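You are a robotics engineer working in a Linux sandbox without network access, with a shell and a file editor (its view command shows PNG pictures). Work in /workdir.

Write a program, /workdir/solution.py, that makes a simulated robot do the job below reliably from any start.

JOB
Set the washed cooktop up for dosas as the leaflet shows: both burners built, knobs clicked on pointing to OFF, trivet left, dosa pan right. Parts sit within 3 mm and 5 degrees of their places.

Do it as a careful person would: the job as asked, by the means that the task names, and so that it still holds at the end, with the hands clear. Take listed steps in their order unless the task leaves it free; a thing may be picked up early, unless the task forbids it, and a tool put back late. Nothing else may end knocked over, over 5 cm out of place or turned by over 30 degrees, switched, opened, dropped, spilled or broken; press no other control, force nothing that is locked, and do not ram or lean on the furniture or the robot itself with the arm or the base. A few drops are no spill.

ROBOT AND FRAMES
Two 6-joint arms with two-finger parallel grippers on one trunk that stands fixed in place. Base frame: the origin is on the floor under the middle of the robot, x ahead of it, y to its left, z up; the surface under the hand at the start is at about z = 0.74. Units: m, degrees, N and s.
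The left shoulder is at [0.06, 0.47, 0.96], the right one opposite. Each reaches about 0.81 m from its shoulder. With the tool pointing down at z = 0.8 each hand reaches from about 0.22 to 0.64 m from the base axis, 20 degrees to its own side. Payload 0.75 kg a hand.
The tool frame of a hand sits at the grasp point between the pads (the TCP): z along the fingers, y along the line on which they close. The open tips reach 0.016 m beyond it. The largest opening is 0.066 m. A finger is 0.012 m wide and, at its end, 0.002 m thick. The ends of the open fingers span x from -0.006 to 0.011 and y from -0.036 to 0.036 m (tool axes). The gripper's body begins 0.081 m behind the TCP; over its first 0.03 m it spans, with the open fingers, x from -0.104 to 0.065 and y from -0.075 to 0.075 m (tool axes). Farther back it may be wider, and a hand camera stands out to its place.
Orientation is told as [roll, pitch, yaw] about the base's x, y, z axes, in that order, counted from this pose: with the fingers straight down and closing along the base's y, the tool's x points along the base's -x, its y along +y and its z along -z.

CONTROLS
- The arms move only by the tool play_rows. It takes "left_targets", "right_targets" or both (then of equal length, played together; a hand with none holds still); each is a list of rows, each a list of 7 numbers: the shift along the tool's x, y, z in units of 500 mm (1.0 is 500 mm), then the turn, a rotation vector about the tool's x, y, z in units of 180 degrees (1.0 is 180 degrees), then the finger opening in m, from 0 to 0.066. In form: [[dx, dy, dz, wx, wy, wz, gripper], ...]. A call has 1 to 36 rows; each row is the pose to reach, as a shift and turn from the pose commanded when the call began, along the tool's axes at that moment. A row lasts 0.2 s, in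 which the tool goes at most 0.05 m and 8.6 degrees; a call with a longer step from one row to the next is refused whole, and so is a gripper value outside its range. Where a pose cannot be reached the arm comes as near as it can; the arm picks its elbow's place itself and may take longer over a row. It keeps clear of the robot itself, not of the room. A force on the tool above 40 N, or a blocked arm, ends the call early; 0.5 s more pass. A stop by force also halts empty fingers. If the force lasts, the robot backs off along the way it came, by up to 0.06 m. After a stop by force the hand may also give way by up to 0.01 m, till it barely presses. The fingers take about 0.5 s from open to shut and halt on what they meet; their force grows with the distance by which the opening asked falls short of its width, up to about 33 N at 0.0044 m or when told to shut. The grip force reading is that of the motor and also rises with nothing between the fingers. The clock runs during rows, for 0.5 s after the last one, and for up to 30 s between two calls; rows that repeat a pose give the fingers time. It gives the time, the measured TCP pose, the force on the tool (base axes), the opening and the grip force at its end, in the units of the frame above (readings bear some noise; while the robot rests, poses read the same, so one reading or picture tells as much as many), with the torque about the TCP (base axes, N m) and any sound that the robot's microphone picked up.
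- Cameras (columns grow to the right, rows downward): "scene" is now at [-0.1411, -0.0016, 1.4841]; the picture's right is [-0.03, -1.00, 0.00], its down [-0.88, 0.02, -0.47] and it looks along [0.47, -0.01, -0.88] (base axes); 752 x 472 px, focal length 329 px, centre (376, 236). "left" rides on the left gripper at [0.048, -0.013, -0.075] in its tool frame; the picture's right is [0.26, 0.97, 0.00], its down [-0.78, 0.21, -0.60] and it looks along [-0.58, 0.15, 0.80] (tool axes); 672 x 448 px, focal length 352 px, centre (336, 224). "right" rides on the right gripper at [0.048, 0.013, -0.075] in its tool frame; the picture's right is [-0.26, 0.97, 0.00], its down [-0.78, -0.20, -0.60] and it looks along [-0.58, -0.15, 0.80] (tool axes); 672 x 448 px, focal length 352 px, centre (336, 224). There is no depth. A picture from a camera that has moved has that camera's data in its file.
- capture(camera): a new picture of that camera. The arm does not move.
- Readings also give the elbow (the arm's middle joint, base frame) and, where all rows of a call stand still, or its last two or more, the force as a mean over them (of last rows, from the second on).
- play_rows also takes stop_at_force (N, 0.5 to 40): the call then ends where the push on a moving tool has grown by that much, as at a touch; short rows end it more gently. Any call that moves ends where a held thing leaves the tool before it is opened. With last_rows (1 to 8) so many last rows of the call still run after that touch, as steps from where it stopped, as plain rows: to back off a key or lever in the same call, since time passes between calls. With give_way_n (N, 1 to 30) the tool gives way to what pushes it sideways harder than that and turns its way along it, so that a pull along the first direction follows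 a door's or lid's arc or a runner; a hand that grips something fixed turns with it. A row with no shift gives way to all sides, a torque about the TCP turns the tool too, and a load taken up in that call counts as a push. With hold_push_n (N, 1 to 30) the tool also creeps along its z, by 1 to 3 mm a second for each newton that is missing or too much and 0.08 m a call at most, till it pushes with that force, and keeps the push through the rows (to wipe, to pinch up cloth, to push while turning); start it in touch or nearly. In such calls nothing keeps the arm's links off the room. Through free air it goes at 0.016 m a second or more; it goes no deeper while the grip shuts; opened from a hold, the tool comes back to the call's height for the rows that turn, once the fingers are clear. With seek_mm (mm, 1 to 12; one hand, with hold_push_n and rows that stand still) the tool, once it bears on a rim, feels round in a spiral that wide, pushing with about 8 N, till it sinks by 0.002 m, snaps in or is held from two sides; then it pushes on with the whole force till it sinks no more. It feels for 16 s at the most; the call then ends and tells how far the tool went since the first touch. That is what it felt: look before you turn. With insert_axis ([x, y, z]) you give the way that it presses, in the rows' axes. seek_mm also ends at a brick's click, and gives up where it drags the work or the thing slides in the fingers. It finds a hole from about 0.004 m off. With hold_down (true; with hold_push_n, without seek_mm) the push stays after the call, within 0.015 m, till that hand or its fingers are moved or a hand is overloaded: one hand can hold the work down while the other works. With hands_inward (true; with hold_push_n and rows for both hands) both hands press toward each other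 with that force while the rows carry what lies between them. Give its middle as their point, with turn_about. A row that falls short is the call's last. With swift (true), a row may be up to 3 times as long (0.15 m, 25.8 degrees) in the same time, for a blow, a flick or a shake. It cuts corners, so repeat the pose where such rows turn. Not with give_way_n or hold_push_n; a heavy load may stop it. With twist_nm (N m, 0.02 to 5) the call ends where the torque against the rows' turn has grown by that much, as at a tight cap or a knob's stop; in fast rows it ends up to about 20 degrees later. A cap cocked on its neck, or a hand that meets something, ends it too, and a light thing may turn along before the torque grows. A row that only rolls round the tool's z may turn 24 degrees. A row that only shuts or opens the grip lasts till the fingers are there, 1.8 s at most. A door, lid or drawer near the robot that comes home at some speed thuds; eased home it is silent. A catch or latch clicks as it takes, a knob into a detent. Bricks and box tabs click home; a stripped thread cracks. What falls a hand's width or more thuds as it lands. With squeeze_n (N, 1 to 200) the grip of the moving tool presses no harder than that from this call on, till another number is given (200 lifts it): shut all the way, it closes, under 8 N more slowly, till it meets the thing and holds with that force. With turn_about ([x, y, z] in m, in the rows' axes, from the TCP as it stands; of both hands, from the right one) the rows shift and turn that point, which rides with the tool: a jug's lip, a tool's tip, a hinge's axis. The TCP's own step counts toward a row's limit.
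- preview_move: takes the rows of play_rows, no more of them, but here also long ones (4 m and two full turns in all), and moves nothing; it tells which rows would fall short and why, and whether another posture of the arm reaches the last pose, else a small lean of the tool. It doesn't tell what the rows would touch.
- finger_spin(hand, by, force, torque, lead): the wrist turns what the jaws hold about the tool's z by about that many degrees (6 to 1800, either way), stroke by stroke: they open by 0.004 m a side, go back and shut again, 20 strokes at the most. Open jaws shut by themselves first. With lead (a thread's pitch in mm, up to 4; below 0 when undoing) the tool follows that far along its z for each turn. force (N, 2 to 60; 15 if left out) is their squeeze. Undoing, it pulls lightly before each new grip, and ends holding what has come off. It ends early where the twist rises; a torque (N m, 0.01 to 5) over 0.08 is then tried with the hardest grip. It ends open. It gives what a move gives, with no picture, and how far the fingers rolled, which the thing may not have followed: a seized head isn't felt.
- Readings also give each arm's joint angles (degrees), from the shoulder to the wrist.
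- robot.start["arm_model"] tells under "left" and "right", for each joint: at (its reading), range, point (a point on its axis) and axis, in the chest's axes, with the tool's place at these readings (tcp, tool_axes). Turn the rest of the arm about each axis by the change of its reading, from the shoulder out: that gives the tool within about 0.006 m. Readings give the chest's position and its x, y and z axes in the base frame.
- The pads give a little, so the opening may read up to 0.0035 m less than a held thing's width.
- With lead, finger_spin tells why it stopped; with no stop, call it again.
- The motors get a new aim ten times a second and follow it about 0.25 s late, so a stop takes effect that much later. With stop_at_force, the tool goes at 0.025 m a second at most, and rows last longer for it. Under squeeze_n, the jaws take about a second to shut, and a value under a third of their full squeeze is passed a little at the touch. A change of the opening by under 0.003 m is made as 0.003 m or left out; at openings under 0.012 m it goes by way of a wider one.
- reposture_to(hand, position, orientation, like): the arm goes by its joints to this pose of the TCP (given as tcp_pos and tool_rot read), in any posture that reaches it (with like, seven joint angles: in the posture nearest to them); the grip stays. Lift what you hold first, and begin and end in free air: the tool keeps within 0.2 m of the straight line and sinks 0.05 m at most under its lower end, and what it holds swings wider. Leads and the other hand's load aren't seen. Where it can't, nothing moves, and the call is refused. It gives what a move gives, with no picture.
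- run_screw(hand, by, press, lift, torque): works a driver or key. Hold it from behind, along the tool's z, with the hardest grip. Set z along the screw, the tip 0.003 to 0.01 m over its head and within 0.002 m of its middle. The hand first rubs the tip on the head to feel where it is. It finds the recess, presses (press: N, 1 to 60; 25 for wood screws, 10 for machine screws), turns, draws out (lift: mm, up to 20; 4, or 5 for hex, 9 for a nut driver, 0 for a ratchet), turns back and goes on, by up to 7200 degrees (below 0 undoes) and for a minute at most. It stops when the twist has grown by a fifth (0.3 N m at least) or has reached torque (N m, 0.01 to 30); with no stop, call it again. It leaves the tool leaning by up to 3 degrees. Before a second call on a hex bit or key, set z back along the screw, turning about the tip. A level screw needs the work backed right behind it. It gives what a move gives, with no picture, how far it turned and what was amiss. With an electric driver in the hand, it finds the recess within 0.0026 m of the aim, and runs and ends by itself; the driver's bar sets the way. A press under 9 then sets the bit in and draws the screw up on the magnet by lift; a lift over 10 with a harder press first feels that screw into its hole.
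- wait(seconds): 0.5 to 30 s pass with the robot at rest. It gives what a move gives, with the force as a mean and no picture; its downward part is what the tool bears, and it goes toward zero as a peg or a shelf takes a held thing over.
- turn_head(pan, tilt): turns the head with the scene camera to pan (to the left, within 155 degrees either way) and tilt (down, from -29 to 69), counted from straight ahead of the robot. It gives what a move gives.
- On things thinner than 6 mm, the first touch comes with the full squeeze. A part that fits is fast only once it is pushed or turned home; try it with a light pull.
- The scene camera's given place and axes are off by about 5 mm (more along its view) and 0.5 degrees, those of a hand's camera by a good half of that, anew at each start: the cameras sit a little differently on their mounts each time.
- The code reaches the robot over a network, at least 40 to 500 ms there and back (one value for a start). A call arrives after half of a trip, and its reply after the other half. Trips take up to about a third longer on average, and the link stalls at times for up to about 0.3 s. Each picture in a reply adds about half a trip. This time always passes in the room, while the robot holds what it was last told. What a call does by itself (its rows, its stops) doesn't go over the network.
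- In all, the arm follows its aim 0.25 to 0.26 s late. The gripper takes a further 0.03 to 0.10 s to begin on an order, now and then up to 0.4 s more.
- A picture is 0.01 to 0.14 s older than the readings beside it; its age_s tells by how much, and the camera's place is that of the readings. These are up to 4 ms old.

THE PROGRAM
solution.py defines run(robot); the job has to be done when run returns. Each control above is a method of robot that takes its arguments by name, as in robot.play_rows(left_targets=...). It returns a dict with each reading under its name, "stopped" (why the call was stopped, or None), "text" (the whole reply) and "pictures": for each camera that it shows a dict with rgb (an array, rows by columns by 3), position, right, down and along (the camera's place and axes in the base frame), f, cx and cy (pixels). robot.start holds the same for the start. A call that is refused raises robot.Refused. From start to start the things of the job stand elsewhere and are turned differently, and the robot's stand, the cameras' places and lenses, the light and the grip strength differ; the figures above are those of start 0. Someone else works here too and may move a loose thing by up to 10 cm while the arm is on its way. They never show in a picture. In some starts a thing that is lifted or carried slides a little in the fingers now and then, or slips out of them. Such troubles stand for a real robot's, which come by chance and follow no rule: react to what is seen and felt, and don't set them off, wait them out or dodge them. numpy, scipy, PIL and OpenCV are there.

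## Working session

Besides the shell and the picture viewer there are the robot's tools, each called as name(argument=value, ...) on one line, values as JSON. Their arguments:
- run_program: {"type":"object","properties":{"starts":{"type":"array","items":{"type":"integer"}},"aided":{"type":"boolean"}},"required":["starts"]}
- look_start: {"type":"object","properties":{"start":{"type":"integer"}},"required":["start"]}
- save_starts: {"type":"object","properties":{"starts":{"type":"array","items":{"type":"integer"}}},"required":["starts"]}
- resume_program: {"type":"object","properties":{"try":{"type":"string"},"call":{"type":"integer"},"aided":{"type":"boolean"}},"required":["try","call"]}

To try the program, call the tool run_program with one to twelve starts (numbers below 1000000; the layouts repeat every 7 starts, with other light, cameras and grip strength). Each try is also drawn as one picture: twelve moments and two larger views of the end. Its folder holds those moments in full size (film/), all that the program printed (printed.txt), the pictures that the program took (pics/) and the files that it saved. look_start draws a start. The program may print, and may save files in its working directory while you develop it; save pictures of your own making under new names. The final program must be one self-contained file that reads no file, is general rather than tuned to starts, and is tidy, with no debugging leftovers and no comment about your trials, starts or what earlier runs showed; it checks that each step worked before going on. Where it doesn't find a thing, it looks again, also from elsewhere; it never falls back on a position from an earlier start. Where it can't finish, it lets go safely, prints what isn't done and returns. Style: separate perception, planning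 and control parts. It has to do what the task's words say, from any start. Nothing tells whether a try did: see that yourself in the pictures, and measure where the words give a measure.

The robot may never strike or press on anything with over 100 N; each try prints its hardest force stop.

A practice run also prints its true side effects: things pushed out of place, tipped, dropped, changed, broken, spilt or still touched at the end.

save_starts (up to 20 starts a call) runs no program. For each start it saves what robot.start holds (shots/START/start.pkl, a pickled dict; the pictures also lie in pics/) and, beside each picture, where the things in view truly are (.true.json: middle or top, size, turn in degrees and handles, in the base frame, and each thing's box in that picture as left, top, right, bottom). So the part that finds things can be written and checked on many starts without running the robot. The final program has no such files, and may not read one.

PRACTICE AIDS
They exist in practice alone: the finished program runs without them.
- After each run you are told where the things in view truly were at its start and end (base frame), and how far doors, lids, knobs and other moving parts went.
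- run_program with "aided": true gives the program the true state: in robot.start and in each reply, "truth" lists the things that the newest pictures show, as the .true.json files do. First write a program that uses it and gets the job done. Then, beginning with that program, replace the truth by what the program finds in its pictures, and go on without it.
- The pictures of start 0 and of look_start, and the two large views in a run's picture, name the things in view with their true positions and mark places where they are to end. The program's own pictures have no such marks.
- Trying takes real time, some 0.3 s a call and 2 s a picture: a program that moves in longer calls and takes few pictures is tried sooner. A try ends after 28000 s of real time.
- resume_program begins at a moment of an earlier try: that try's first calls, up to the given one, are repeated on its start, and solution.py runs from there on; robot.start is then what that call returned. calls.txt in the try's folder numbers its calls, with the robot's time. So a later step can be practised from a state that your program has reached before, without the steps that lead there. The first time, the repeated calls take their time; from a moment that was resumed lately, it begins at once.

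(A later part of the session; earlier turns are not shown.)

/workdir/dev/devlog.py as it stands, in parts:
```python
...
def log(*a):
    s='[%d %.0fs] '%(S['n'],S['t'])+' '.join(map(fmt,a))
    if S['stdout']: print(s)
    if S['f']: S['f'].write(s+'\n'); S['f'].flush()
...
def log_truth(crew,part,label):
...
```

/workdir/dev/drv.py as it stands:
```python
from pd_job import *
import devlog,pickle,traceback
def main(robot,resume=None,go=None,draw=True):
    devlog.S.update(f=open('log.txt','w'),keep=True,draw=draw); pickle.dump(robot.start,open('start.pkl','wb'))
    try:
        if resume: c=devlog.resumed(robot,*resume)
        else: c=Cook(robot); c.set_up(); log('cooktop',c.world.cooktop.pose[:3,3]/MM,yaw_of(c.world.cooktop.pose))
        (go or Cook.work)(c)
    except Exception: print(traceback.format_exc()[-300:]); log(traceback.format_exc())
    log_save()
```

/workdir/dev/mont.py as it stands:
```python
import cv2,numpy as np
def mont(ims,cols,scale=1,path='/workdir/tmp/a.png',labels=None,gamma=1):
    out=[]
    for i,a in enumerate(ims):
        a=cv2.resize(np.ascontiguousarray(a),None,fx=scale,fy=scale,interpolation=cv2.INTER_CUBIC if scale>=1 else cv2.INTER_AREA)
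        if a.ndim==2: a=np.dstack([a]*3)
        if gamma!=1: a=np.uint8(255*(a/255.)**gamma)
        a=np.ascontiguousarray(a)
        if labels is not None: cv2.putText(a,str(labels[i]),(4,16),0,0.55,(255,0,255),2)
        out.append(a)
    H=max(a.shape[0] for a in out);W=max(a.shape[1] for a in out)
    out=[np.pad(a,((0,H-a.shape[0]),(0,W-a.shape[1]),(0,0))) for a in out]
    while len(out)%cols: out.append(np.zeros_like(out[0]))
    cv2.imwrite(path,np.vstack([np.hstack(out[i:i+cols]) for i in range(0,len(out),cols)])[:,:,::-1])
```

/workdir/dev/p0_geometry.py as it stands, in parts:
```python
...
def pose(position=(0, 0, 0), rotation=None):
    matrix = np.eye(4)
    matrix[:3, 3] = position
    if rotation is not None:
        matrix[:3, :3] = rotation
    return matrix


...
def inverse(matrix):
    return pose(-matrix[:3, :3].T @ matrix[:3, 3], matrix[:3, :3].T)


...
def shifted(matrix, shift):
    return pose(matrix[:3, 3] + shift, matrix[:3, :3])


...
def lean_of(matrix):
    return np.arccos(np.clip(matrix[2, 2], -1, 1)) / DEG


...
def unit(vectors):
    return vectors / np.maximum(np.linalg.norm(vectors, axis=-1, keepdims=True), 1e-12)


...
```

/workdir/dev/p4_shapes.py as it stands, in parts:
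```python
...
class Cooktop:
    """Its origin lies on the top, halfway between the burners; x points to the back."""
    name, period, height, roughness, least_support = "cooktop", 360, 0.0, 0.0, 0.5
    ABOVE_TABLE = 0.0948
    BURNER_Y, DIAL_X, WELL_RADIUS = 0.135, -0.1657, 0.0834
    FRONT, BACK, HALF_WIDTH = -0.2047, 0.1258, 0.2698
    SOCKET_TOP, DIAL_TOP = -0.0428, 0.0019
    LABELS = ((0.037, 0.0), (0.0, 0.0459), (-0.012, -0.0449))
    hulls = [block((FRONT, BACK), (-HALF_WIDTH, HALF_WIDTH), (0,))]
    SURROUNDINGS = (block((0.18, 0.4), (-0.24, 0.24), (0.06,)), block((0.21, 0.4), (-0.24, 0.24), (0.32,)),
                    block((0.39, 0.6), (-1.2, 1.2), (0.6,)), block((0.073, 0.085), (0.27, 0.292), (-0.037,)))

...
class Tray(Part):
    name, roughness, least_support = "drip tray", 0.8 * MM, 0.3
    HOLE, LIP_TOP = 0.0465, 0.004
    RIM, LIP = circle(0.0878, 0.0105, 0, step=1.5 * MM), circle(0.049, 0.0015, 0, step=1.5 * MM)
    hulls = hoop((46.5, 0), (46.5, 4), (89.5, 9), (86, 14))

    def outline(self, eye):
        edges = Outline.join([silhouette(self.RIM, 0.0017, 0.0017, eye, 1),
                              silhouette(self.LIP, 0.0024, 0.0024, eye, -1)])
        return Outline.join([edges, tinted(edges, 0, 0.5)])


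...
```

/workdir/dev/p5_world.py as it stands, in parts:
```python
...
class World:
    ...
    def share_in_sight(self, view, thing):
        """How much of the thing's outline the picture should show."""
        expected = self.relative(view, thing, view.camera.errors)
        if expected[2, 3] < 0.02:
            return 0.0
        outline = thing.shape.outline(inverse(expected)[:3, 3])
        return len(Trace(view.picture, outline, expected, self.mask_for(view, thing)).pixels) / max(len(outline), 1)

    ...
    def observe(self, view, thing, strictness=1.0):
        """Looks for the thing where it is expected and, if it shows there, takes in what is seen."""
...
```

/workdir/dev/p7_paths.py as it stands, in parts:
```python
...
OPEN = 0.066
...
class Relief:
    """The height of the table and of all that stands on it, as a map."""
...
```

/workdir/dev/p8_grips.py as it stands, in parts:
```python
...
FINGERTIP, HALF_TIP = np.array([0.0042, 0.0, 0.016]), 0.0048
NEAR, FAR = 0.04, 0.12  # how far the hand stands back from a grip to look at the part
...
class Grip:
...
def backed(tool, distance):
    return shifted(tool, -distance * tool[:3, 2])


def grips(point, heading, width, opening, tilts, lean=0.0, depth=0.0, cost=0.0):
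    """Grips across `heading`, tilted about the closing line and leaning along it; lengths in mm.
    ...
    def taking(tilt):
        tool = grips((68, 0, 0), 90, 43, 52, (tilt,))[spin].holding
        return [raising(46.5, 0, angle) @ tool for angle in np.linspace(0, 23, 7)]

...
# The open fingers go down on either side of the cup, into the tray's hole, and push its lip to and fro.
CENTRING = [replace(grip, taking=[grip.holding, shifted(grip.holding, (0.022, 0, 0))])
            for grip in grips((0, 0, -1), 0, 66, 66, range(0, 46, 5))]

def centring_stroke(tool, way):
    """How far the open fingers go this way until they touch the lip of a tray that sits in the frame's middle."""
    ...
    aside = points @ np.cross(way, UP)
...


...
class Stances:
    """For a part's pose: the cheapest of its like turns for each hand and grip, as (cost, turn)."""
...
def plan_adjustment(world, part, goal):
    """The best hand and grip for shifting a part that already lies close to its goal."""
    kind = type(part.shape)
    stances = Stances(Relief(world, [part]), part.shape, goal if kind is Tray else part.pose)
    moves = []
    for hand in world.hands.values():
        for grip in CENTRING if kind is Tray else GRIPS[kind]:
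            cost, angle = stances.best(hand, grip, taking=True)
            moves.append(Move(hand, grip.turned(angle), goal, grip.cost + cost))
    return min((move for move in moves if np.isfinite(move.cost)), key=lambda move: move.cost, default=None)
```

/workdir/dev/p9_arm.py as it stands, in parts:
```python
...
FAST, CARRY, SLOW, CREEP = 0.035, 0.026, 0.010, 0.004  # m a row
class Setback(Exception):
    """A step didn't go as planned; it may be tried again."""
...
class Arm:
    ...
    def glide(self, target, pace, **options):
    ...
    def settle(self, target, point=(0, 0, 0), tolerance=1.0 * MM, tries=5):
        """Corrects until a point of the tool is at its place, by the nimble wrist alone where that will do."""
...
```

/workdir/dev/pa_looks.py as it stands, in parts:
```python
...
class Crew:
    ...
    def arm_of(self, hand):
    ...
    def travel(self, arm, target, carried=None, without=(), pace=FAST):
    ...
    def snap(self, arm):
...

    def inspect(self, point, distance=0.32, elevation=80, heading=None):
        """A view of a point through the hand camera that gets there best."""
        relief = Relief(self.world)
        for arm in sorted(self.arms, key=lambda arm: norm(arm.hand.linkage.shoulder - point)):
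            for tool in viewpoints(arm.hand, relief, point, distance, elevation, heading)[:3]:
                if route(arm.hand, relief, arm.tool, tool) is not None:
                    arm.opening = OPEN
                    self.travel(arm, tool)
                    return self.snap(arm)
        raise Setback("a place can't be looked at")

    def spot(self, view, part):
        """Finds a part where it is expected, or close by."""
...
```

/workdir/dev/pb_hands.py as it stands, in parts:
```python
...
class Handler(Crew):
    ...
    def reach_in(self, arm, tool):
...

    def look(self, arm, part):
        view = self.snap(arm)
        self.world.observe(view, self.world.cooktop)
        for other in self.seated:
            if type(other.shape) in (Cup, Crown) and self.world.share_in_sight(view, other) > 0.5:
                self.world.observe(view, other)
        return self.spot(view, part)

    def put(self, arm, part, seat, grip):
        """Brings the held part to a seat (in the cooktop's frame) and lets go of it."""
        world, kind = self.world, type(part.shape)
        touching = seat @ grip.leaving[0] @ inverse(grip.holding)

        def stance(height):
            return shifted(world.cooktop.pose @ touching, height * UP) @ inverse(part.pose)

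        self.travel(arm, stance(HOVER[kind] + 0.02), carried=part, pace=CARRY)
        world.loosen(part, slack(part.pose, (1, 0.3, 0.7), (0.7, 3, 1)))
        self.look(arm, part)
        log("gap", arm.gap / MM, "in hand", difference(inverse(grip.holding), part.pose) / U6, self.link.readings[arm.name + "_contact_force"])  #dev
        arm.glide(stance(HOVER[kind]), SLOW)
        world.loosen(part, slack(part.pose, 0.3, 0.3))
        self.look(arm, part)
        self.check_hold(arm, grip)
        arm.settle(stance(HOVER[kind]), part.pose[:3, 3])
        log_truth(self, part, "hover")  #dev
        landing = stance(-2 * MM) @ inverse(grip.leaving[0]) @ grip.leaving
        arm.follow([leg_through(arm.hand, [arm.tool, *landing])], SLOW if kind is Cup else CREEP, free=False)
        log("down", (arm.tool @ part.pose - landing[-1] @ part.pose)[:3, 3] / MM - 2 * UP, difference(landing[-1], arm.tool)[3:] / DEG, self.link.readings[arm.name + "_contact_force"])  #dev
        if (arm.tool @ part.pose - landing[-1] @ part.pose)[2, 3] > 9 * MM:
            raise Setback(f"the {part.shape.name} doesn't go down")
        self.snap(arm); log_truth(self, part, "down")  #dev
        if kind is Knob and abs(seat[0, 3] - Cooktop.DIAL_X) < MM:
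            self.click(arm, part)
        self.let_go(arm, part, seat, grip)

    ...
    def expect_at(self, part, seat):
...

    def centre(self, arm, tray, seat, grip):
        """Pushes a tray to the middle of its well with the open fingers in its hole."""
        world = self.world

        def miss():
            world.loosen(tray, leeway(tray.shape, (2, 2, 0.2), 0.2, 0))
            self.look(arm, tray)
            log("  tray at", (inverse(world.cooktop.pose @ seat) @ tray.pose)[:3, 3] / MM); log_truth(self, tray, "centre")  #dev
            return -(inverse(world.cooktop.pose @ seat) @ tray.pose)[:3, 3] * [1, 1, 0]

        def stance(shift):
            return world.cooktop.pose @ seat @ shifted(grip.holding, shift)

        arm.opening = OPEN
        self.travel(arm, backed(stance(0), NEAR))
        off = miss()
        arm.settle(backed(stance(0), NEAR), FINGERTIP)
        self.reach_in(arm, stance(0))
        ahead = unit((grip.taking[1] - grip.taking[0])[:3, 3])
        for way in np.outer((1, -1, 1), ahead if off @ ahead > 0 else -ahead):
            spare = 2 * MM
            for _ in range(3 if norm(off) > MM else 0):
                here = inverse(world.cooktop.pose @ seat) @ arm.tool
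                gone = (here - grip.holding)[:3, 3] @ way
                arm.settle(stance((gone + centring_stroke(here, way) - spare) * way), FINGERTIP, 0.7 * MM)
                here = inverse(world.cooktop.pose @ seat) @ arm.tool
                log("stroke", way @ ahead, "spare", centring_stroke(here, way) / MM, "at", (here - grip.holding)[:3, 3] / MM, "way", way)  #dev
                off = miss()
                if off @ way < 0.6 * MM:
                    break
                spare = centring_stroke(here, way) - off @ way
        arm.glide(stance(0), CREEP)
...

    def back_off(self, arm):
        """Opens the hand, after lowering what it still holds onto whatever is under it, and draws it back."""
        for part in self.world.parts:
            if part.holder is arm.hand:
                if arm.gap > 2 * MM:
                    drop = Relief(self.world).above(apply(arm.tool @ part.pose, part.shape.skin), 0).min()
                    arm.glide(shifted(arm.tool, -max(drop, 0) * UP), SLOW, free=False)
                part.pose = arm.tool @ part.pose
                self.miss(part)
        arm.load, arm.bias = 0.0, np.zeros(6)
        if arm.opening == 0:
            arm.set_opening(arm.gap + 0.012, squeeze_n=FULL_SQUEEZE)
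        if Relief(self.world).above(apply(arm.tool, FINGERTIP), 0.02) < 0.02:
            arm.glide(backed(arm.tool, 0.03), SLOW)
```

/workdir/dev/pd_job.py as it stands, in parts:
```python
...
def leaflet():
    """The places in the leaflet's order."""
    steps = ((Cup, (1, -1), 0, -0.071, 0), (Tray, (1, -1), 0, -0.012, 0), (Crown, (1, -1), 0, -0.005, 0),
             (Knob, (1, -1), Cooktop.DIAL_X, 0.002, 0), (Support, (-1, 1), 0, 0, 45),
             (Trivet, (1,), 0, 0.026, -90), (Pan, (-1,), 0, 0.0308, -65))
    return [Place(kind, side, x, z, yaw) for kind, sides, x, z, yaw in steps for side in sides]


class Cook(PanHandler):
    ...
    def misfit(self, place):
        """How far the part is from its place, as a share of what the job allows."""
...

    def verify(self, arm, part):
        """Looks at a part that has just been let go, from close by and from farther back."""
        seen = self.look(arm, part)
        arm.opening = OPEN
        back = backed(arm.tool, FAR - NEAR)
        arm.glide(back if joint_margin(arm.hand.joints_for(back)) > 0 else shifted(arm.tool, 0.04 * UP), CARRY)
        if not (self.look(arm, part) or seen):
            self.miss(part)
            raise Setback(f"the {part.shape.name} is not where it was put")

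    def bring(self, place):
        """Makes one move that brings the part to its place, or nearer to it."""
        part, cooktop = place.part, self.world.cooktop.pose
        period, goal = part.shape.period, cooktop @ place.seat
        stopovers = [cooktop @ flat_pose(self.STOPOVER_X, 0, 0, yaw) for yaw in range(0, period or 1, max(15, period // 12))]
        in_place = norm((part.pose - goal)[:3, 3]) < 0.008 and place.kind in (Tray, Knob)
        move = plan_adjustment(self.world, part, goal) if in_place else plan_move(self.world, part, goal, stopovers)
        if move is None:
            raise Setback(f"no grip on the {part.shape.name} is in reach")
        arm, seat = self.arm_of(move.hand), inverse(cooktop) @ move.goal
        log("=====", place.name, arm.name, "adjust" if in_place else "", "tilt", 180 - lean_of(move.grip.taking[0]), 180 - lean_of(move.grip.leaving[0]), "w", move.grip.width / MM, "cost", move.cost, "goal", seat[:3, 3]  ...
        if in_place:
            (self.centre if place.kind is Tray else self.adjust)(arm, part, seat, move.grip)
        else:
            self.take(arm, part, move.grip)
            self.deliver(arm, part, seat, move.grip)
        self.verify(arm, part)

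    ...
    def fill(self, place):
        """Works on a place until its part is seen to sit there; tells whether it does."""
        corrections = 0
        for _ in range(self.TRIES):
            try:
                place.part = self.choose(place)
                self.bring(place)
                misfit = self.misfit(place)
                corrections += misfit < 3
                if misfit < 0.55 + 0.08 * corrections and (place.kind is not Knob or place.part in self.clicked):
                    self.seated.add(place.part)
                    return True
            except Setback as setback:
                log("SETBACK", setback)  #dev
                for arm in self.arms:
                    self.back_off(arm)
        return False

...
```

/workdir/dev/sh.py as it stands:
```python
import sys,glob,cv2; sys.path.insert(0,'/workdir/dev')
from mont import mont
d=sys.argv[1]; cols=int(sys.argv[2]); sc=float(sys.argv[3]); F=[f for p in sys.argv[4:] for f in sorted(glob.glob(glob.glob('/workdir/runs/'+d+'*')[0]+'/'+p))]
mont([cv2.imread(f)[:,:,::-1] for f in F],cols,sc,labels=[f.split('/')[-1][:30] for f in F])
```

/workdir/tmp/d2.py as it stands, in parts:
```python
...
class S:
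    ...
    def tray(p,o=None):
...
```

```bash
cd /workdir; dev/lg 038 200 170 | cut -d'|' -f1 | grep -v "TRUTH centre" | sed 's/ z \[.*//; s/ way .*//' | head -90
```

```text
[119 0s] ===== (3, -2) left 35 18 [-0.71  0.41 -0.57]
[121 281s]   tray at [-2.71  1.51  1.3 ]
[122 285s] at grip [ 0.99 -0.44  1.76  0.08 -0.07 -0.09] dz -2.01
[126 294s] stroke 1 spare 10.3 at [ 20.42 -11.88   0.58]
[127 294s]   tray at [-0.58  1.23  1.38]
[129 298s] stroke 1 spare 8.8 at [ 21.31 -11.81   2.19]
[130 298s]   tray at [1.69 2.86 1.48]
[132 304s] stroke -1 spare -4.49 at [-16.36   9.91  -0.93]
[133 304s]   tray at [-2.58  1.74  1.41]
[138 316s] stroke 1 spare 10.3 at [ 20.23 -10.96   0.14]
[139 316s]   tray at [-1.41 -1.02  1.43]
[140 318s] stroke 1 spare 9.49 at [ 20.22 -12.33   1.51]
[141 318s]   tray at [1.13 2.89 1.53]
[146 328s] MISFIT left drip tray [3.92 0.59 1.62] lean 0.659 yaw 0
[146 328s] TRUTH left Tray [585.  85. 830.]
[146 328s] ===== (0, 0) left 30 17.7 [ 0.81 -0.3   0.5 ]
[148 336s]   tray at [ 0.34 -0.04  1.63]
[151 343s] at grip [-1.22 -0.9   1.16  0.14 -0.34 -0.02] dz -1.62
[156 351s] MISFIT left drip tray [ 0.08 -0.13  1.77] lean 0.242 yaw 0
[156 351s] TRUTH left Tray [585.  85. 830.]
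[156 351s] ===== (-3, 2) left 30 17.7 [-0.66  0.56 -0.5 ]
[158 358s]   tray at [ 3.22 -2.6   1.66]
[160 364s] at grip [ 1.07  0.04  0.27 -0.18  0.08  0.07] dz -0.772
[162 368s] stroke -1 spare 1.63 at [-11.39   9.35  -0.45]
[163 368s]   tray at [ 2.88 -2.59  1.9 ]
[164 371s] stroke -1 spare 1.01 at [-14.32  11.74   1.19]
[165 371s]   tray at [ 2.29 -2.4   2.05]
[168 377s] stroke -1 spare -1.09 at [-16.23  13.42   1.49]
[169 377s]   tray at [ 0.36 -1.24  2.1 ]
[171 384s] stroke 1 spare -8.29 at [ 25.4  -20.48  -1.88]
[172 384s]   tray at [-3.33 -0.32  1.99]
[174 389s] stroke 1 spare -1.65 at [ 27.1  -21.91   0.75]
[175 389s]   tray at [-5.83  2.16  1.92]
[179 398s] stroke 1 spare -7.11 at [ 31.57 -25.8    3.87]
[180 398s]   tray at [-7.82  2.95  2.05]
[184 409s] stroke -1 spare -1.95 at [-16.25  14.     1.5 ]
[185 409s]   tray at [-6.34  1.58  1.79]
[190 419s] MISFIT left drip tray [-2.03  0.02  1.34] lean 0.217 yaw 0
[190 419s] TRUTH left Tray [583.  85. 830.]
[190 419s] ===== (0, 0) left 30 17.8 [ 0.56 -0.66  0.5 ]
[192 426s]   tray at [-2.93  0.51  1.36]
[193 430s] at grip [-4.71  1.3   3.43 -0.27 -0.67 -0.27] dz -5.32
[196 437s] stroke 1 spare 3.93 at [ 13.22 -16.26  -2.35]
[197 437s]   tray at [-4.27  1.41  1.64]
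[202 447s] stroke 1 spare 8.12 at [ 15.63 -19.58   1.06]
[203 447s]   tray at [-2.96  1.37  1.82]
[206 454s] stroke 1 spare -2.84 at [ 17.73 -21.85   0.09]
[207 454s]   tray at [-1.47  0.59  1.95]
[208 459s] stroke -1 spare 0.508 at [-8.31 10.74 -0.48]
[209 459s]   tray at [-0.83 -0.77  2.27]
[214 471s] stroke 1 spare 2.32 at [ 14.13 -17.82  -0.4 ]
[215 471s]   tray at [ 0.07 -0.48  2.97]
[220 481s] MISFIT left drip tray [ 0.25 -0.7   2.98] lean 1.89 yaw 0
[220 481s] TRUTH left Tray [586.  84. 830.]
[220 481s] ===== (1.5, 2) left 30 17.8 [-0.66  0.56 -0.5 ]
[222 488s]   tray at [-0.49 -2.71  2.84]
[224 494s] at grip [-0.32 -0.33  2.06 -0.14  0.    0.07] dz -1.63
[227 500s] stroke -1 spare 6.38 at [-9.62  8.12  0.55]
[228 500s]   tray at [-0.54 -2.57  3.  ]
[230 504s] stroke -1 spare 3.59 at [-11.17   9.07   0.14]
[231 504s]   tray at [-0.55 -2.66  3.17]
[231 504s] stroke -1 spare 2.97 at [-11.13   9.01  -0.  ]
[232 504s]   tray at [-0.58 -2.66  3.24]
[237 517s] stroke 1 spare 0.179 at [ 18.28 -16.2   -1.21]
[238 517s]   tray at [-1.23 -2.48  3.46]
[240 524s] stroke -1 spare 2.29 at [-10.38   9.47  -0.03]
[241 524s]   tray at [-0.71 -2.62  3.35]
[246 533s] stroke -1 spare 0.368 at [-11.98   9.66  -1.26]
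[247 533s]   tray at [-0.86 -2.45  3.31]
[250 539s] stroke -1 spare 0.511 at [-12.39   9.88  -0.67]
[251 539s]   tray at [-1.08 -2.08  3.3 ]
[256 548s] MISFIT left drip tray [ 0.41 -0.07  3.24] lean 1.36 yaw 0
[256 548s] TRUTH left Tray [585.  85. 830.]
[256 548s] ===== (0, 0) left 30 17.8 [-0.66  0.56 -0.5 ]
[258 552s]   tray at [ 0.64 -0.41  2.94]
[260 557s] at grip [1.99 0.02 2.57 0.02 0.28 0.18] dz -3.22
[265 566s] MISFIT left drip tray [ 0.61 -0.3   2.88] lean 1.46 yaw 0
[265 566s] TRUTH left Tray [585.  85. 830.]
```

```bash
cd /workdir; grep "TRUTH centre\|tray at\|=====\|stroke" runs/038*/log.txt | sed 's/ yaw.*tilt/ tilt/; s/|.*//; s/ way .*//' | awk '/TRUTH/{printf "   T %s %s %s %s %s %s\n",$6,$7,$8,$9,$10,$NF; next} /tray at/{printf "%s", $0; next} {print}' | cut -c1-140 | head -48; python3 dev/sh.py 038 3 0.62 'fits/12[17]_drip*' 'fits/133_drip*' 'fits/169_drip*' 'fits/172_drip*' 'fits/180_drip*'
```

```text
[119 0s] ===== (3, -2) left 35 18 [-0.71  0.41 -0.57]
[121 281s]   tray at [-2.71  1.51  1.3 ]   T [585. 85. 830.] z [823. 0
[126 294s] stroke 1 spare 10.3 at [ 20.42 -11.88   0.58]
[127 294s]   tray at [-0.58  1.23  1.38]   T [585. 85. 830.] z [823. 0
[129 298s] stroke 1 spare 8.8 at [ 21.31 -11.81   2.19]
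[130 298s]   tray at [1.69 2.86 1.48]   T [585. 85. 830.] z [823. 0
[132 304s] stroke -1 spare -4.49 at [-16.36   9.91  -0.93]
[133 304s]   tray at [-2.58  1.74  1.41]   T [585. 85. 830.] z [823. 0
[138 316s] stroke 1 spare 10.3 at [ 20.23 -10.96   0.14]
[139 316s]   tray at [-1.41 -1.02  1.43]   T [585. 85. 830.] z [823. 0
[140 318s] stroke 1 spare 9.49 at [ 20.22 -12.33   1.51]
[141 318s]   tray at [1.13 2.89 1.53]   T [585. 85. 830.] z [823. 0
[146 328s] ===== (0, 0) left 30 17.7 [ 0.81 -0.3   0.5 ]
[148 336s]   tray at [ 0.34 -0.04  1.63]   T [585. 85. 830.] z [823. 0
[156 351s] ===== (-3, 2) left 30 17.7 [-0.66  0.56 -0.5 ]
[158 358s]   tray at [ 3.22 -2.6   1.66]   T [585. 85. 830.] z [823. 0
[162 368s] stroke -1 spare 1.63 at [-11.39   9.35  -0.45]
[163 368s]   tray at [ 2.88 -2.59  1.9 ]   T [585. 85. 830.] z [823. 0
[164 371s] stroke -1 spare 1.01 at [-14.32  11.74   1.19]
[165 371s]   tray at [ 2.29 -2.4   2.05]   T [585. 85. 830.] z [823. 0
[168 377s] stroke -1 spare -1.09 at [-16.23  13.42   1.49]
[169 377s]   tray at [ 0.36 -1.24  2.1 ]   T [583. 86. 830.] z [823. 0
[171 384s] stroke 1 spare -8.29 at [ 25.4  -20.48  -1.88]
[172 384s]   tray at [-3.33 -0.32  1.99]   T [588. 82. 830.] z [823. 0
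[174 389s] stroke 1 spare -1.65 at [ 27.1  -21.91   0.75]
[175 389s]   tray at [-5.83  2.16  1.92]   T [588. 82. 830.] z [823. 0
[179 398s] stroke 1 spare -7.11 at [ 31.57 -25.8    3.87]
[180 398s]   tray at [-7.82  2.95  2.05]   T [589. 82. 830.] z [823. 0
[184 409s] stroke -1 spare -1.95 at [-16.25  14.     1.5 ]
[185 409s]   tray at [-6.34  1.58  1.79]   T [583. 85. 830.] z [823. 0
[190 419s] ===== (0, 0) left 30 17.8 [ 0.56 -0.66  0.5 ]
[192 426s]   tray at [-2.93  0.51  1.36]   T [583. 85. 830.] z [823. 0
[196 437s] stroke 1 spare 3.93 at [ 13.22 -16.26  -2.35]
[197 437s]   tray at [-4.27  1.41  1.64]   T [583. 85. 830.] z [823. 0
[202 447s] stroke 1 spare 8.12 at [ 15.63 -19.58   1.06]
[203 447s]   tray at [-2.96  1.37  1.82]   T [584. 85. 830.] z [823. 0
[206 454s] stroke 1 spare -2.84 at [ 17.73 -21.85   0.09]
[207 454s]   tray at [-1.47  0.59  1.95]   T [586. 84. 830.] z [823. 0
[208 459s] stroke -1 spare 0.508 at [-8.31 10.74 -0.48]
[209 459s]   tray at [-0.83 -0.77  2.27]   T [586. 84. 830.] z [823. 0
[214 471s] stroke 1 spare 2.32 at [ 14.13 -17.82  -0.4 ]
[215 471s]   tray at [ 0.07 -0.48  2.97]   T [586. 84. 830.] z [823. 0
[220 481s] ===== (1.5, 2) left 30 17.8 [-0.66  0.56 -0.5 ]
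[222 488s]   tray at [-0.49 -2.71  2.84]   T [586. 84. 830.] z [823. 0
[227 500s] stroke -1 spare 6.38 at [-9.62  8.12  0.55]
[228 500s]   tray at [-0.54 -2.57  3.  ]   T [586. 84. 830.] z [823. 0
[230 504s] stroke -1 spare 3.59 at [-11.17   9.07   0.14]
[231 504s]   tray at [-0.55 -2.66  3.17]   T [586. 84. 830.] z [823. 0
```

View /workdir/tmp/a.png

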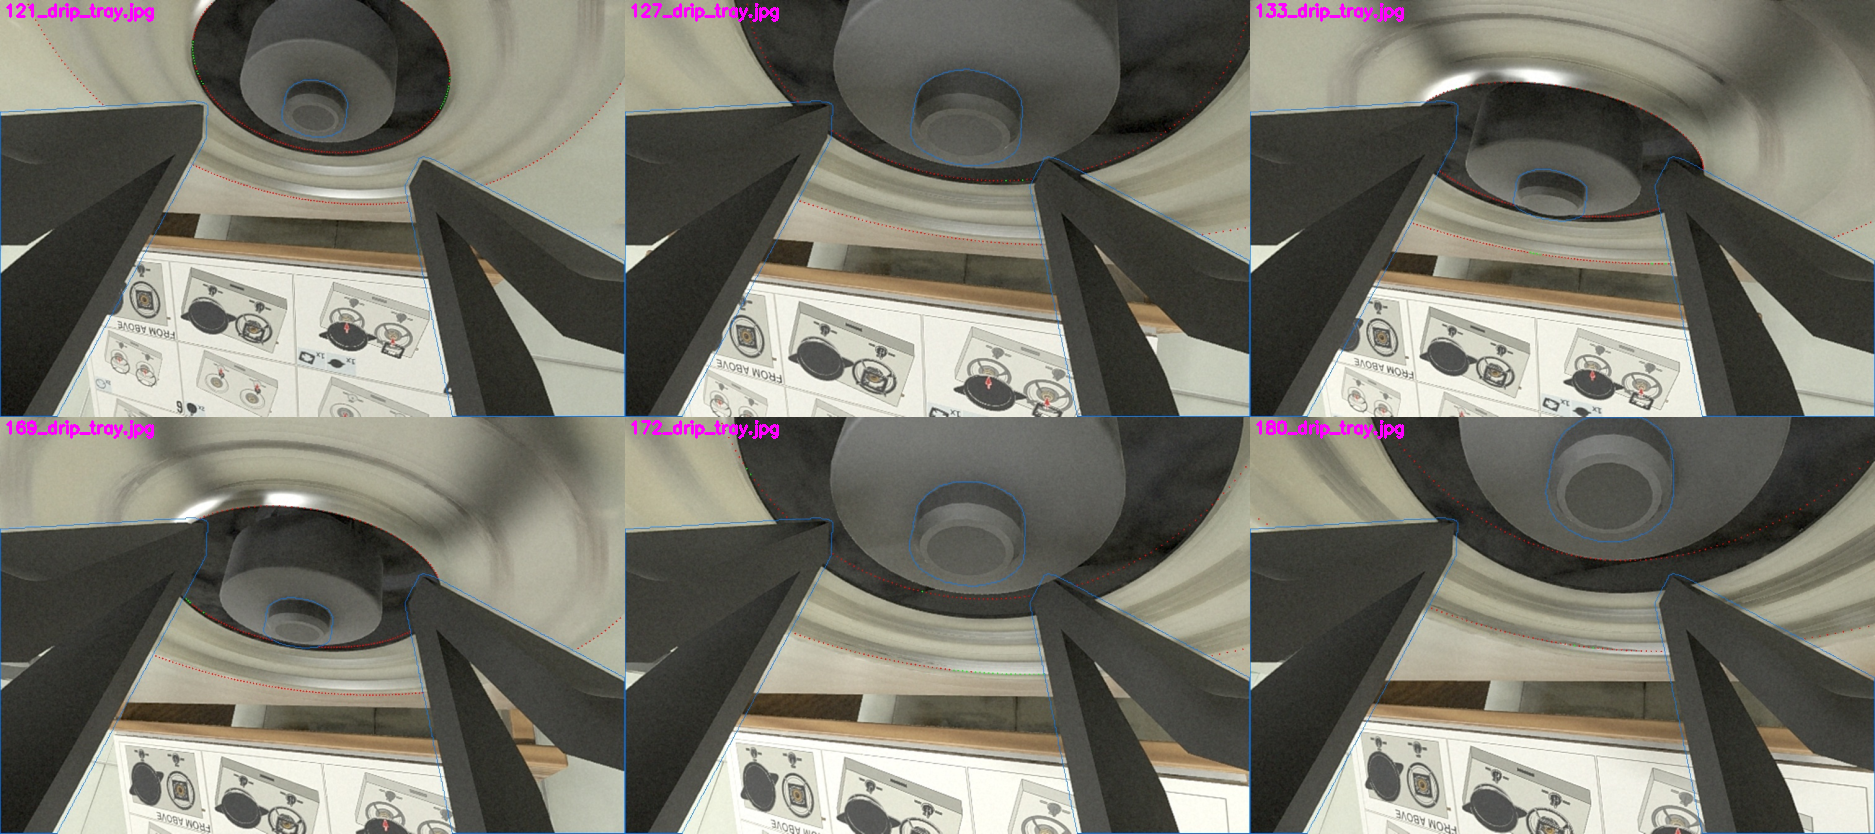

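```bash
cd /workdir; cat > dev/ed.py <<'E'
def sub(f,a,b,n=1):
    f='/workdir/dev/'+f; s=open(f).read(); assert s.count(a)>=1,(f,a); open(f,'w').write(s.replace(a,b) if n==0 else s.replace(a,b,n))
def cut(f,a,b,new=''):
    f='/workdir/dev/'+f; s=open(f).read(); i=s.index(a); j=s.index(b,i) if b else len(s); open(f,'w').write(s[:i]+new+s[j:])
E
cd dev; python3 - <<'E'
from ed import *
sub('p8_grips.py','''shifted(grip.holding, (0.022, 0, 0))])
            for grip in grips((0, 0, -1), 0, 66, 66, range(0, 46, 5))]''','''shifted(grip.holding, (0.018, 0, 0))])
            for grip in grips((3, 0, -4.5), 0, 66, 66, range(0, 46, 5))]''')
sub('p8_grips.py','''    stances = Stances(Relief(world, [part]), part.shape, goal if kind is Tray else part.pose)
''','''    stances = Stances(Relief(world, world.parts), part.shape, goal) if kind is Tray else Stances(
        Relief(world, [part]), part.shape, part.pose)
''')
cut('pb_hands.py','    def centre(','    def back_off(','''    def centre(self, arm, tray, seat, grip):
        """Pushes a tray to the middle of its well, backward and then forward, with the open fingers in its hole."""
        def stance(shift=0):
            return self.world.cooktop.pose @ seat @ shifted(grip.holding, shift)

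        arm.opening = OPEN
        self.travel(arm, backed(stance(), NEAR))
        self.get_bearings(arm)
        arm.settle(backed(stance(), NEAR), FINGERTIP)
        self.reach_in(arm, stance())
        ahead = unit((grip.taking[1] - grip.taking[0])[:3, 3])
        for way, spare in ((-ahead, -2.5 * MM), (ahead, 0.5 * MM)):
            for share in (0.7, 1, 1):
                here = inverse(self.world.cooktop.pose @ seat) @ arm.tool
                gone, stroke = (here - grip.holding)[:3, 3], centring_stroke(here, way) - spare
                if stroke > 0.8 * MM:
                    arm.glide(stance((gone @ way + share * stroke) * way + gone[2] * UP), CREEP)
                here = inverse(self.world.cooktop.pose @ seat) @ arm.tool; log("stroke", way @ ahead, "spare", centring_stroke(here, way) / MM, "along", (here - grip.holding)[:3, 3] @ ahead / MM, "aside", (here - grip.holding)[:3, 3] @ np.cross(UP, ahead) / MM, "z", (here - grip.holding)[2, 3] / MM)  #dev
            self.snap(arm); log_truth(self, tray, "stroke"); log("ahead", ahead, "seat", (self.world.cooktop.pose @ seat)[:3, 3] / MM)  #dev
        arm.glide(stance(), CREEP)
        arm.glide(backed(stance(), NEAR), SLOW)
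        self.expect_at(tray, seat)

''')
cut('pb_hands.py','    def look(','    def put(','''    def look(self, arm, part):
        return self.spot(self.get_bearings(arm), part)

''')
sub('pa_looks.py','''    def inspect(self, point''','''    def get_bearings(self, arm):
        """A new view, with the cooktop and the burners' cups taken in."""
        view = self.snap(arm)
        self.world.observe(view, self.world.cooktop)
        for part in self.seated:
            if type(part.shape) in (Cup, Crown) and self.world.share_in_sight(view, part) > 0.5:
                self.world.observe(view, part)
        return view

    def inspect(self, point''')
sub('pa_looks.py','''                    return self.snap(arm)
        raise Setback("a place''','''                    return self.get_bearings(arm)
        raise Setback("a place''')
cut('pd_job.py','    def verify(','    def bring(','''    def verify(self, part):
        """Looks down on a part that has just been let go."""
        for distance, elevation in ((0.14 + part.shape.radius, 90), (0.3, 70)):
            if self.spot(self.inspect(part.pose[:3, 3], distance, elevation), part):
                return
        self.miss(part)
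        raise Setback(f"the {part.shape.name} is not where it was put")

''')
sub('pd_job.py','self.verify(arm, part)','self.verify(part)')
E
cat > e5.py <<'E'
from drv import *
def go(c):
    W=c.world; place=c.places[2]; part=place.part; c.seated.discard(part)
    for off in ((3,-2),(0,0),(-3,2),(0,0),(2,2.5),(0,0)):
        seat=shifted(place.seat,np.r_[off,0]*MM)
        m=plan_adjustment(W,part,W.cooktop.pose@seat); arm=c.arm_of(m.hand)
        log('=====',off,arm.name,180-lean_of(m.grip.holding),m.cost,m.grip.holding[:3,0])
        try: c.centre(arm,part,seat,m.grip); c.verify(part); c.misfit(place)
        except Setback as e: log('SETBACK',e); c.back_off(arm)
E
```

```text
(no output)
```

resume_program(try="035_start1", call=119, aided=true)

```text
start 1: the program ran to its end; ended at 501 s after 88 calls; force stops 0; side effects: none; picture: runs/039_start1/film.png
truly, at the start (base frame, m): burner cup middle [0.344, 0.085, 0.776], turned -83.0 degrees; washed drip tray middle [0.289, 0.223, 0.747], turned -90.0 degrees; brass burner crown middle [0.353, -0.101, 0.748], turned -107.0 degrees; washed pan support middle [0.608, 0.325, 0.755], turned -50.0 degrees; burner cup middle [0.347, -0.003, 0.776], turned -85.0 degrees; washed drip tray middle [0.308, -0.495, 0.747], turned -98.0 degrees; brass burner crown middle [0.241, -0.068, 0.748], turned -107.0 degrees; washed pan support middle [0.329, 0.466, 0.755], turned -42.0 degrees; washed trivet middle [0.339, -0.311, 0.745], turned -91.0 degrees; washed dosa pan middle [0.62, -0.458, 0.753], turned -3.0 degrees; cooktop knob middle [0.235, 0.076, 0.756], turned -50.0 degrees; cooktop knob middle [0.351, -0.191, 0.756], turned -138.0 degrees
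truly, at the end (base frame, m): burner cup middle [0.585, 0.084, 0.8], turned -114.0 degrees; washed drip tray middle [0.586, 0.083, 0.83], turned -98.0 degrees; brass burner crown middle [0.353, -0.101, 0.748], turned -107.0 degrees; washed pan support middle [0.608, 0.325, 0.755], turned -50.0 degrees; burner cup middle [0.585, -0.185, 0.8], turned -75.0 degrees; washed drip tray middle [0.308, -0.495, 0.747], turned -98.0 degrees; brass burner crown middle [0.241, -0.068, 0.748], turned -107.0 degrees; washed pan support middle [0.329, 0.466, 0.755], turned -42.0 degrees; washed trivet middle [0.339, -0.311, 0.745], turned -91.0 degrees; washed dosa pan middle [0.62, -0.458, 0.753], turned -3.0 degrees; cooktop knob middle [0.235, 0.076, 0.756], turned -50.0 degrees; cooktop knob middle [0.351, -0.191, 0.756], turned -138.0 degrees; leaflet middle [0.849, -0.05, 0.993], turned -90.0 degrees
```

```bash
cd /workdir; dev/lg 039 200 170 | cut -d'|' -f1 | grep -v "at grip" | sed 's/ z \[.*//; s/^\[[0-9]* [0-9]*s\] //' | awk '/^stroke/{s=$0; next} /TRUTH stroke/{print s, " T", $4,$5; next} /^ahead/{next} {print}'
```

```text
===== (3, -2) left 30 2.28 [-0.66  0.56 -0.5 ]
stroke -1 spare -2.54 along -11.1 aside -0.454 z -2.74  T [585. 85.
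stroke 1 spare 0.952 along 19.2 aside -0.00477 z -3.7  T [585. 85.
MISFIT left drip tray [-0.26 -0.19  1.1 ] lean 0.187 yaw 0
TRUTH left Tray [585.  84. 830.]
===== (0, 0) left 30 2.09 [-0.66  0.56 -0.5 ]
stroke -1 spare -4.73 along -18.1 aside -0.684 z 0.0993  T [585. 84.
stroke 1 spare 0.887 along 21.1 aside -0.41 z 2.07  T [585. 84.
MISFIT left drip tray [-0.23 -0.15  1.03] lean 0.182 yaw 0
TRUTH left Tray [585.  84. 830.]
===== (-3, 2) left 30 1.97 [-0.66  0.56 -0.5 ]
stroke -1 spare -2.93 along -17.7 aside -0.335 z 0.301  T [583. 85.
stroke 1 spare 1.19 along 20.6 aside -0.935 z 3.5  T [583. 85.
MISFIT left drip tray [-2.28  0.4   1.02] lean 0.25 yaw 0
TRUTH left Tray [583.  85. 830.]
===== (0, 0) left 30 2.09 [-0.66  0.56 -0.5 ]
stroke -1 spare -3.92 along -13.4 aside -0.727 z -2.01  T [583. 85.
stroke 1 spare 1.03 along 17.6 aside 1.19 z -3.05  T [583. 85.
MISFIT left drip tray [-2.26  0.36  0.98] lean 0.273 yaw 0
TRUTH left Tray [583.  85. 830.]
===== (2, 2.5) left 30 2.1 [-0.66  0.56 -0.5 ]
stroke -1 spare -2.43 along -15.2 aside 0.101 z -0.993  T [583. 86.
stroke 1 spare 0.348 along 29.4 aside -1.04 z 7.09  T [586. 83.
MISFIT left drip tray [ 1.05 -1.19  0.95] lean 0.154 yaw 0
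TRUTH left Tray [586.  83. 830.]
===== (0, 0) left 30 2.09 [-0.66  0.56 -0.5 ]
stroke -1 spare -2.7 along -21 aside 0.162 z 2.11  T [586. 83.
stroke 1 spare -1.78 along 22.7 aside -1.25 z 2.3  T [586. 83.
MISFIT left drip tray [ 0.82 -1.1   0.77] lean 0.222 yaw 0
TRUTH left Tray [586.  83. 830.]
```

```bash
cd /workdir/dev; python3 - <<'E'
from ed import *
sub('p4_shapes.py','HOLE, LIP_TOP = 0.0465, 0.004','HOLE, LIP_TOP = 0.0484, 0.004')
cut('pb_hands.py','        for way, spare in ((-ahead','            self.snap(arm); log_truth(self, tray, "stroke")','''        for way in (-ahead, ahead):
            for share in (0.7, 0.9, 1, 1):
                here = inverse(self.world.cooktop.pose @ seat) @ arm.tool
                gone, stroke = (here - grip.holding)[:3, 3], centring_stroke(here, way)
                if stroke > 0.8 * MM:
                    level = shifted(here, -gone[2] / 2 * UP)
                    arm.glide(stance((gone @ way + share * centring_stroke(level, way)) * way + gone[2] / 2 * UP), CREEP)
                here = inverse(self.world.cooktop.pose @ seat) @ arm.tool; log("stroke", way @ ahead, "spare", centring_stroke(here, way) / MM, "along", (here - grip.holding)[:3, 3] @ ahead / MM, "aside", (here - grip.holding)[:3, 3] @ np.cross(UP, ahead) / MM, "z", (here - grip.holding)[2, 3] / MM)  #dev
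''')
E
```

```text
(no output)
```

resume_program(try="035_start1", call=119, aided=true)

```text
start 1: the program ran to its end; ended at 520 s after 96 calls; force stops 0; side effects: none; picture: runs/040_start1/film.png
truly, at the start (base frame, m): burner cup middle [0.344, 0.085, 0.776], turned -83.0 degrees; washed drip tray middle [0.289, 0.223, 0.747], turned -90.0 degrees; brass burner crown middle [0.353, -0.101, 0.748], turned -107.0 degrees; washed pan support middle [0.608, 0.325, 0.755], turned -50.0 degrees; burner cup middle [0.347, -0.003, 0.776], turned -85.0 degrees; washed drip tray middle [0.308, -0.495, 0.747], turned -98.0 degrees; brass burner crown middle [0.241, -0.068, 0.748], turned -107.0 degrees; washed pan support middle [0.329, 0.466, 0.755], turned -42.0 degrees; washed trivet middle [0.339, -0.311, 0.745], turned -91.0 degrees; washed dosa pan middle [0.62, -0.458, 0.753], turned -3.0 degrees; cooktop knob middle [0.235, 0.076, 0.756], turned -50.0 degrees; cooktop knob middle [0.351, -0.191, 0.756], turned -138.0 degrees
truly, at the end (base frame, m): burner cup middle [0.585, 0.084, 0.8], turned -114.0 degrees; washed drip tray middle [0.587, 0.084, 0.83], turned -100.0 degrees; brass burner crown middle [0.353, -0.101, 0.748], turned -107.0 degrees; washed pan support middle [0.608, 0.325, 0.755], turned -50.0 degrees; burner cup middle [0.585, -0.185, 0.8], turned -75.0 degrees; washed drip tray middle [0.308, -0.495, 0.747], turned -98.0 degrees; brass burner crown middle [0.241, -0.068, 0.748], turned -107.0 degrees; washed pan support middle [0.329, 0.466, 0.755], turned -42.0 degrees; washed trivet middle [0.339, -0.311, 0.745], turned -91.0 degrees; washed dosa pan middle [0.62, -0.458, 0.753], turned -3.0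 degrees; cooktop knob middle [0.235, 0.076, 0.756], turned -50.0 degrees; cooktop knob middle [0.351, -0.191, 0.756], turned -138.0 degrees; leaflet middle [0.849, -0.05, 0.993], turned -90.0 degrees
```

```bash
cd /workdir; dev/lg 040 200 170 | cut -d'|' -f1 | grep -v "at grip\|TRUTH left" | sed 's/ z \[.*//; s/^\[[0-9]* [0-9]*s\] //' | awk '/^stroke/{s=$0; z=z" "$NF; next} /TRUTH stroke/{print s, " T", $4,$5, " zs",z; z=""; next} /^ahead/{next} {print}'
```

```text
===== (3, -2) left 30 2.28 [-0.66  0.56 -0.5 ]
stroke -1 spare -1.07 along -18.3 aside 1.01 z 0.082  T [585. 85.  zs  -0.0655 0.465 0.082 0.082
stroke 1 spare 0.418 along 24.4 aside 0.621 z 2.51  T [589. 82.  zs  0.13 0.684 2.51 2.51
MISFIT left drip tray [ 3.55 -2.53  1.12] lean 0.133 yaw 0
===== (0, 0) left 30 2.09 [-0.66  0.56 -0.5 ]
stroke -1 spare 3.83 along -17.5 aside -0.167 z 2.07  T [587. 83.  zs  1.98 2.06 1.86 2.07
stroke 1 spare -0.302 along 24.5 aside 0.586 z 1.04  T [587. 83.  zs  2.16 1.04 1.04 1.04
MISFIT left drip tray [ 1.55 -1.69  1.1 ] lean 0.206 yaw 0
===== (-3, 2) left 30 1.98 [-0.66  0.56 -0.5 ]
stroke -1 spare 2.12 along -19.4 aside 0.395 z 2.21  T [583. 85.  zs  0.66 1.9 2.3 2.21
stroke 1 spare 0.865 along 24.1 aside -0.676 z 2.8  T [583. 84.  zs  3.08 0.428 0.104 2.8
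MISFIT left drip tray [-2.41  0.08  0.99] lean 0.128 yaw 0
===== (0, 0) left 30 2.09 [-0.66  0.56 -0.5 ]
stroke -1 spare 0.413 along -10.1 aside -0.015 z -3.97  T [583. 85.  zs  -3.97 -3.97 -3.97 -3.97
stroke 1 spare -0.925 along 25.2 aside 0.682 z 1.12  T [587. 82.  zs  2.13 1.12 1.12 1.12
MISFIT left drip tray [ 1.68 -2.32  1.06] lean 0.211 yaw 0
===== (2, 2.5) left 30 2.09 [-0.66  0.56 -0.5 ]
stroke -1 spare 0.187 along -15.6 aside -0.699 z -0.526  T [587. 83.  zs  -1.52 -0.526 -0.526 -0.526
stroke 1 spare 0.232 along 23.4 aside 0.58 z -1.24  T [588. 83.  zs  -1.6 -1.24 -1.24 -1.24
MISFIT left drip tray [ 3.05 -1.17  0.89] lean 0.237 yaw 0
===== (0, 0) left 30 2.09 [-0.66  0.56 -0.5 ]
stroke -1 spare 1.27 along -19.8 aside 0.711 z 2.09  T [587. 84.  zs  1.43 3.07 2.34 2.09
stroke 1 spare 7.54 along 26 aside -0.202 z 4.04  T [587. 84.  zs  1.42 2.15 3.87 4.04
MISFIT left drip tray [ 2.01 -0.8   0.77] lean 0.168 yaw 0
```

```bash
cd /workdir/dev; python3 - <<'E'
from ed import *
sub('p4_shapes.py','HOLE, LIP_TOP = 0.0484, 0.004','HOLE, LIP_TOP = 0.048, 0.004')
sub('p4_shapes.py','ABOVE_TABLE = 0.0948','ABOVE_TABLE = 0.0937')
sub('p8_grips.py','grips((3, 0, -4.5)','grips((3, 0, -6.5)')
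sub('pd_job.py','''((Cup, (1, -1), 0, -0.071, 0), (Tray, (1, -1), 0, -0.012, 0), (Crown, (1, -1), 0, -0.005, 0),
             (Knob, (1, -1), Cooktop.DIAL_X, 0.002, 0), (Support, (-1, 1), 0, 0, 45),
             (Trivet, (1,), 0, 0.026, -90), (Pan, (-1,), 0, 0.0308, -65))''','''((Cup, (1, -1), 0, -0.0699, 0), (Tray, (1, -1), 0, -0.0109, 0), (Crown, (1, -1), 0, -0.004, 0),
             (Knob, (1, -1), Cooktop.DIAL_X, 0.003, 0), (Support, (-1, 1), 0, 0.001, 45),
             (Trivet, (1,), 0, 0.027, -90), (Pan, (-1,), 0, 0.0318, -65))''')
cut('pb_hands.py','''        def stance(shift=0):''','''        arm.opening = OPEN
        self.travel(arm, backed(stance(), NEAR))''','''        off = (inverse(self.world.cooktop.pose) @ tray.pose - seat)[:3, 3] * [1, 1, 0]
        aimed = shifted(seat, -0.25 * off)

        def stance(shift=0):
            return self.world.cooktop.pose @ aimed @ shifted(grip.holding, shift)

''')
sub('pb_hands.py','''                here = inverse(self.world.cooktop.pose @ seat) @ arm.tool
                gone''','''                here = inverse(self.world.cooktop.pose @ aimed) @ arm.tool
                gone''')
sub('pb_hands.py','here = inverse(self.world.cooktop.pose @ seat) @ arm.tool; log("stroke"','here = inverse(self.world.cooktop.pose @ aimed) @ arm.tool; log("stroke"')
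sub('pd_job.py','misfit < 0.55 + 0.08 * corrections','misfit < min(0.6 + 0.06 * corrections, 0.88)')
E
cat > ../solution.py <<'E'
import sys; sys.path.insert(0,'/workdir/dev')
from drv import *
def run(robot): main(robot)
E
cat > lq <<'E'
#!/bin/bash
# lq RUN : brief
grep -h "=====\|MISFIT\|SETBACK\|MISSING\|STOP\|TRUTH left\|press\|Error\|CHECKP\|  >\|GIVE\|REPORT" /workdir/runs/$1*/log.txt | sed 's/ z \[[^]]*\]//; s/|.*//; s/drip //; s/burner //; s/ goal.*//' | awk '/TRUTH left/{sub(/.*TRUTH left [A-Za-z]* /,""); printf " T %s",$0; next} /CHECKP/{printf " #%s",$NF; next} {printf "\n%s",$0} END{print ""}' | cut -c1-${3:-170} | tail -${2:-100}
E
chmod +x lq
```

```text
(no output)
```

run_program(starts=[1,2], aided=true)

```text
start 1: the program ran to its end; ended at 459 s after 227 calls; force stops 0; side effects: none; picture: runs/041_start1/film.png
truly, at the start (base frame, m): burner cup middle [0.344, 0.085, 0.776], turned -83.0 degrees; washed drip tray middle [0.289, 0.223, 0.747], turned -90.0 degrees; brass burner crown middle [0.353, -0.101, 0.748], turned -107.0 degrees; washed pan support middle [0.608, 0.325, 0.755], turned -50.0 degrees; burner cup middle [0.347, -0.003, 0.776], turned -85.0 degrees; washed drip tray middle [0.308, -0.495, 0.747], turned -98.0 degrees; brass burner crown middle [0.241, -0.068, 0.748], turned -107.0 degrees; washed pan support middle [0.329, 0.466, 0.755], turned -42.0 degrees; washed trivet middle [0.339, -0.311, 0.745], turned -91.0 degrees; washed dosa pan middle [0.62, -0.458, 0.753], turned -3.0 degrees; cooktop knob middle [0.235, 0.076, 0.756], turned -50.0 degrees; cooktop knob middle [0.351, -0.191, 0.756], turned -138.0 degrees
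truly, at the end (base frame, m): burner cup middle [0.585, 0.085, 0.8], turned -118.0 degrees; washed drip tray middle [0.289, 0.223, 0.747], turned -90.0 degrees; brass burner crown middle [0.353, -0.101, 0.748], turned -107.0 degrees; washed pan support middle [0.608, 0.325, 0.755], turned -50.0 degrees; burner cup middle [0.347, -0.003, 0.776], turned -85.0 degrees; washed drip tray middle [0.308, -0.495, 0.747], turned -98.0 degrees; brass burner crown middle [0.241, -0.068, 0.748], turned -107.0 degrees; washed pan support middle [0.329, 0.466, 0.755], turned -42.0 degrees; washed trivet middle [0.339, -0.311, 0.745], turned -91.0 degrees; washed dosa pan middle [0.62, -0.458, 0.753], turned -3.0 degrees; cooktop knob middle [0.235, 0.076, 0.756], turned -50.0 degrees; cooktop knob middle [0.351, -0.191, 0.756], turned -138.0 degrees

start 2: the program ran to its end; ended at 411 s after 213 calls; force stops 0; side effects: none; picture: runs/041_start2/film.png
truly, at the start (base frame, m): burner cup middle [0.385, 0.119, 0.776], turned -100.0 degrees; washed drip tray middle [0.328, 0.26, 0.747], turned -88.0 degrees; brass burner crown middle [0.384, -0.092, 0.748], turned -91.0 degrees; washed pan support middle [0.646, 0.378, 0.755], turned -80.0 degrees; burner cup middle [0.39, 0.034, 0.776], turned -87.0 degrees; washed drip tray middle [0.327, -0.429, 0.747], turned -85.0 degrees; brass burner crown middle [0.261, -0.017, 0.748], turned -84.0 degrees; washed pan support middle [0.396, 0.511, 0.755], turned -36.0 degrees; washed trivet middle [0.314, -0.242, 0.745], turned -110.0 degrees; washed dosa pan middle [0.645, -0.43, 0.753], turned -12.0 degrees; cooktop knob middle [0.3, 0.107, 0.756], turned -21.0 degrees; cooktop knob middle [0.289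, -0.121, 0.756], turned -160.0 degrees
truly, at the end (base frame, m): burner cup middle [0.635, 0.136, 0.8], turned -130.0 degrees; washed drip tray middle [0.328, 0.26, 0.747], turned -88.0 degrees; brass burner crown middle [0.384, -0.092, 0.748], turned -91.0 degrees; washed pan support middle [0.646, 0.378, 0.755], turned -80.0 degrees; burner cup middle [0.39, 0.034, 0.776], turned -87.0 degrees; washed drip tray middle [0.327, -0.429, 0.747], turned -85.0 degrees; brass burner crown middle [0.261, -0.017, 0.748], turned -84.0 degrees; washed pan support middle [0.396, 0.511, 0.755], turned -36.0 degrees; washed trivet middle [0.314, -0.242, 0.745], turned -110.0 degrees; washed dosa pan middle [0.645, -0.43, 0.753], turned -12.0 degrees; cooktop knob middle [0.3, 0.107, 0.756], turned -21.0 degrees; cooktop knob middle [0.289, -0.121, 0.756], turned -160.0 degrees
```

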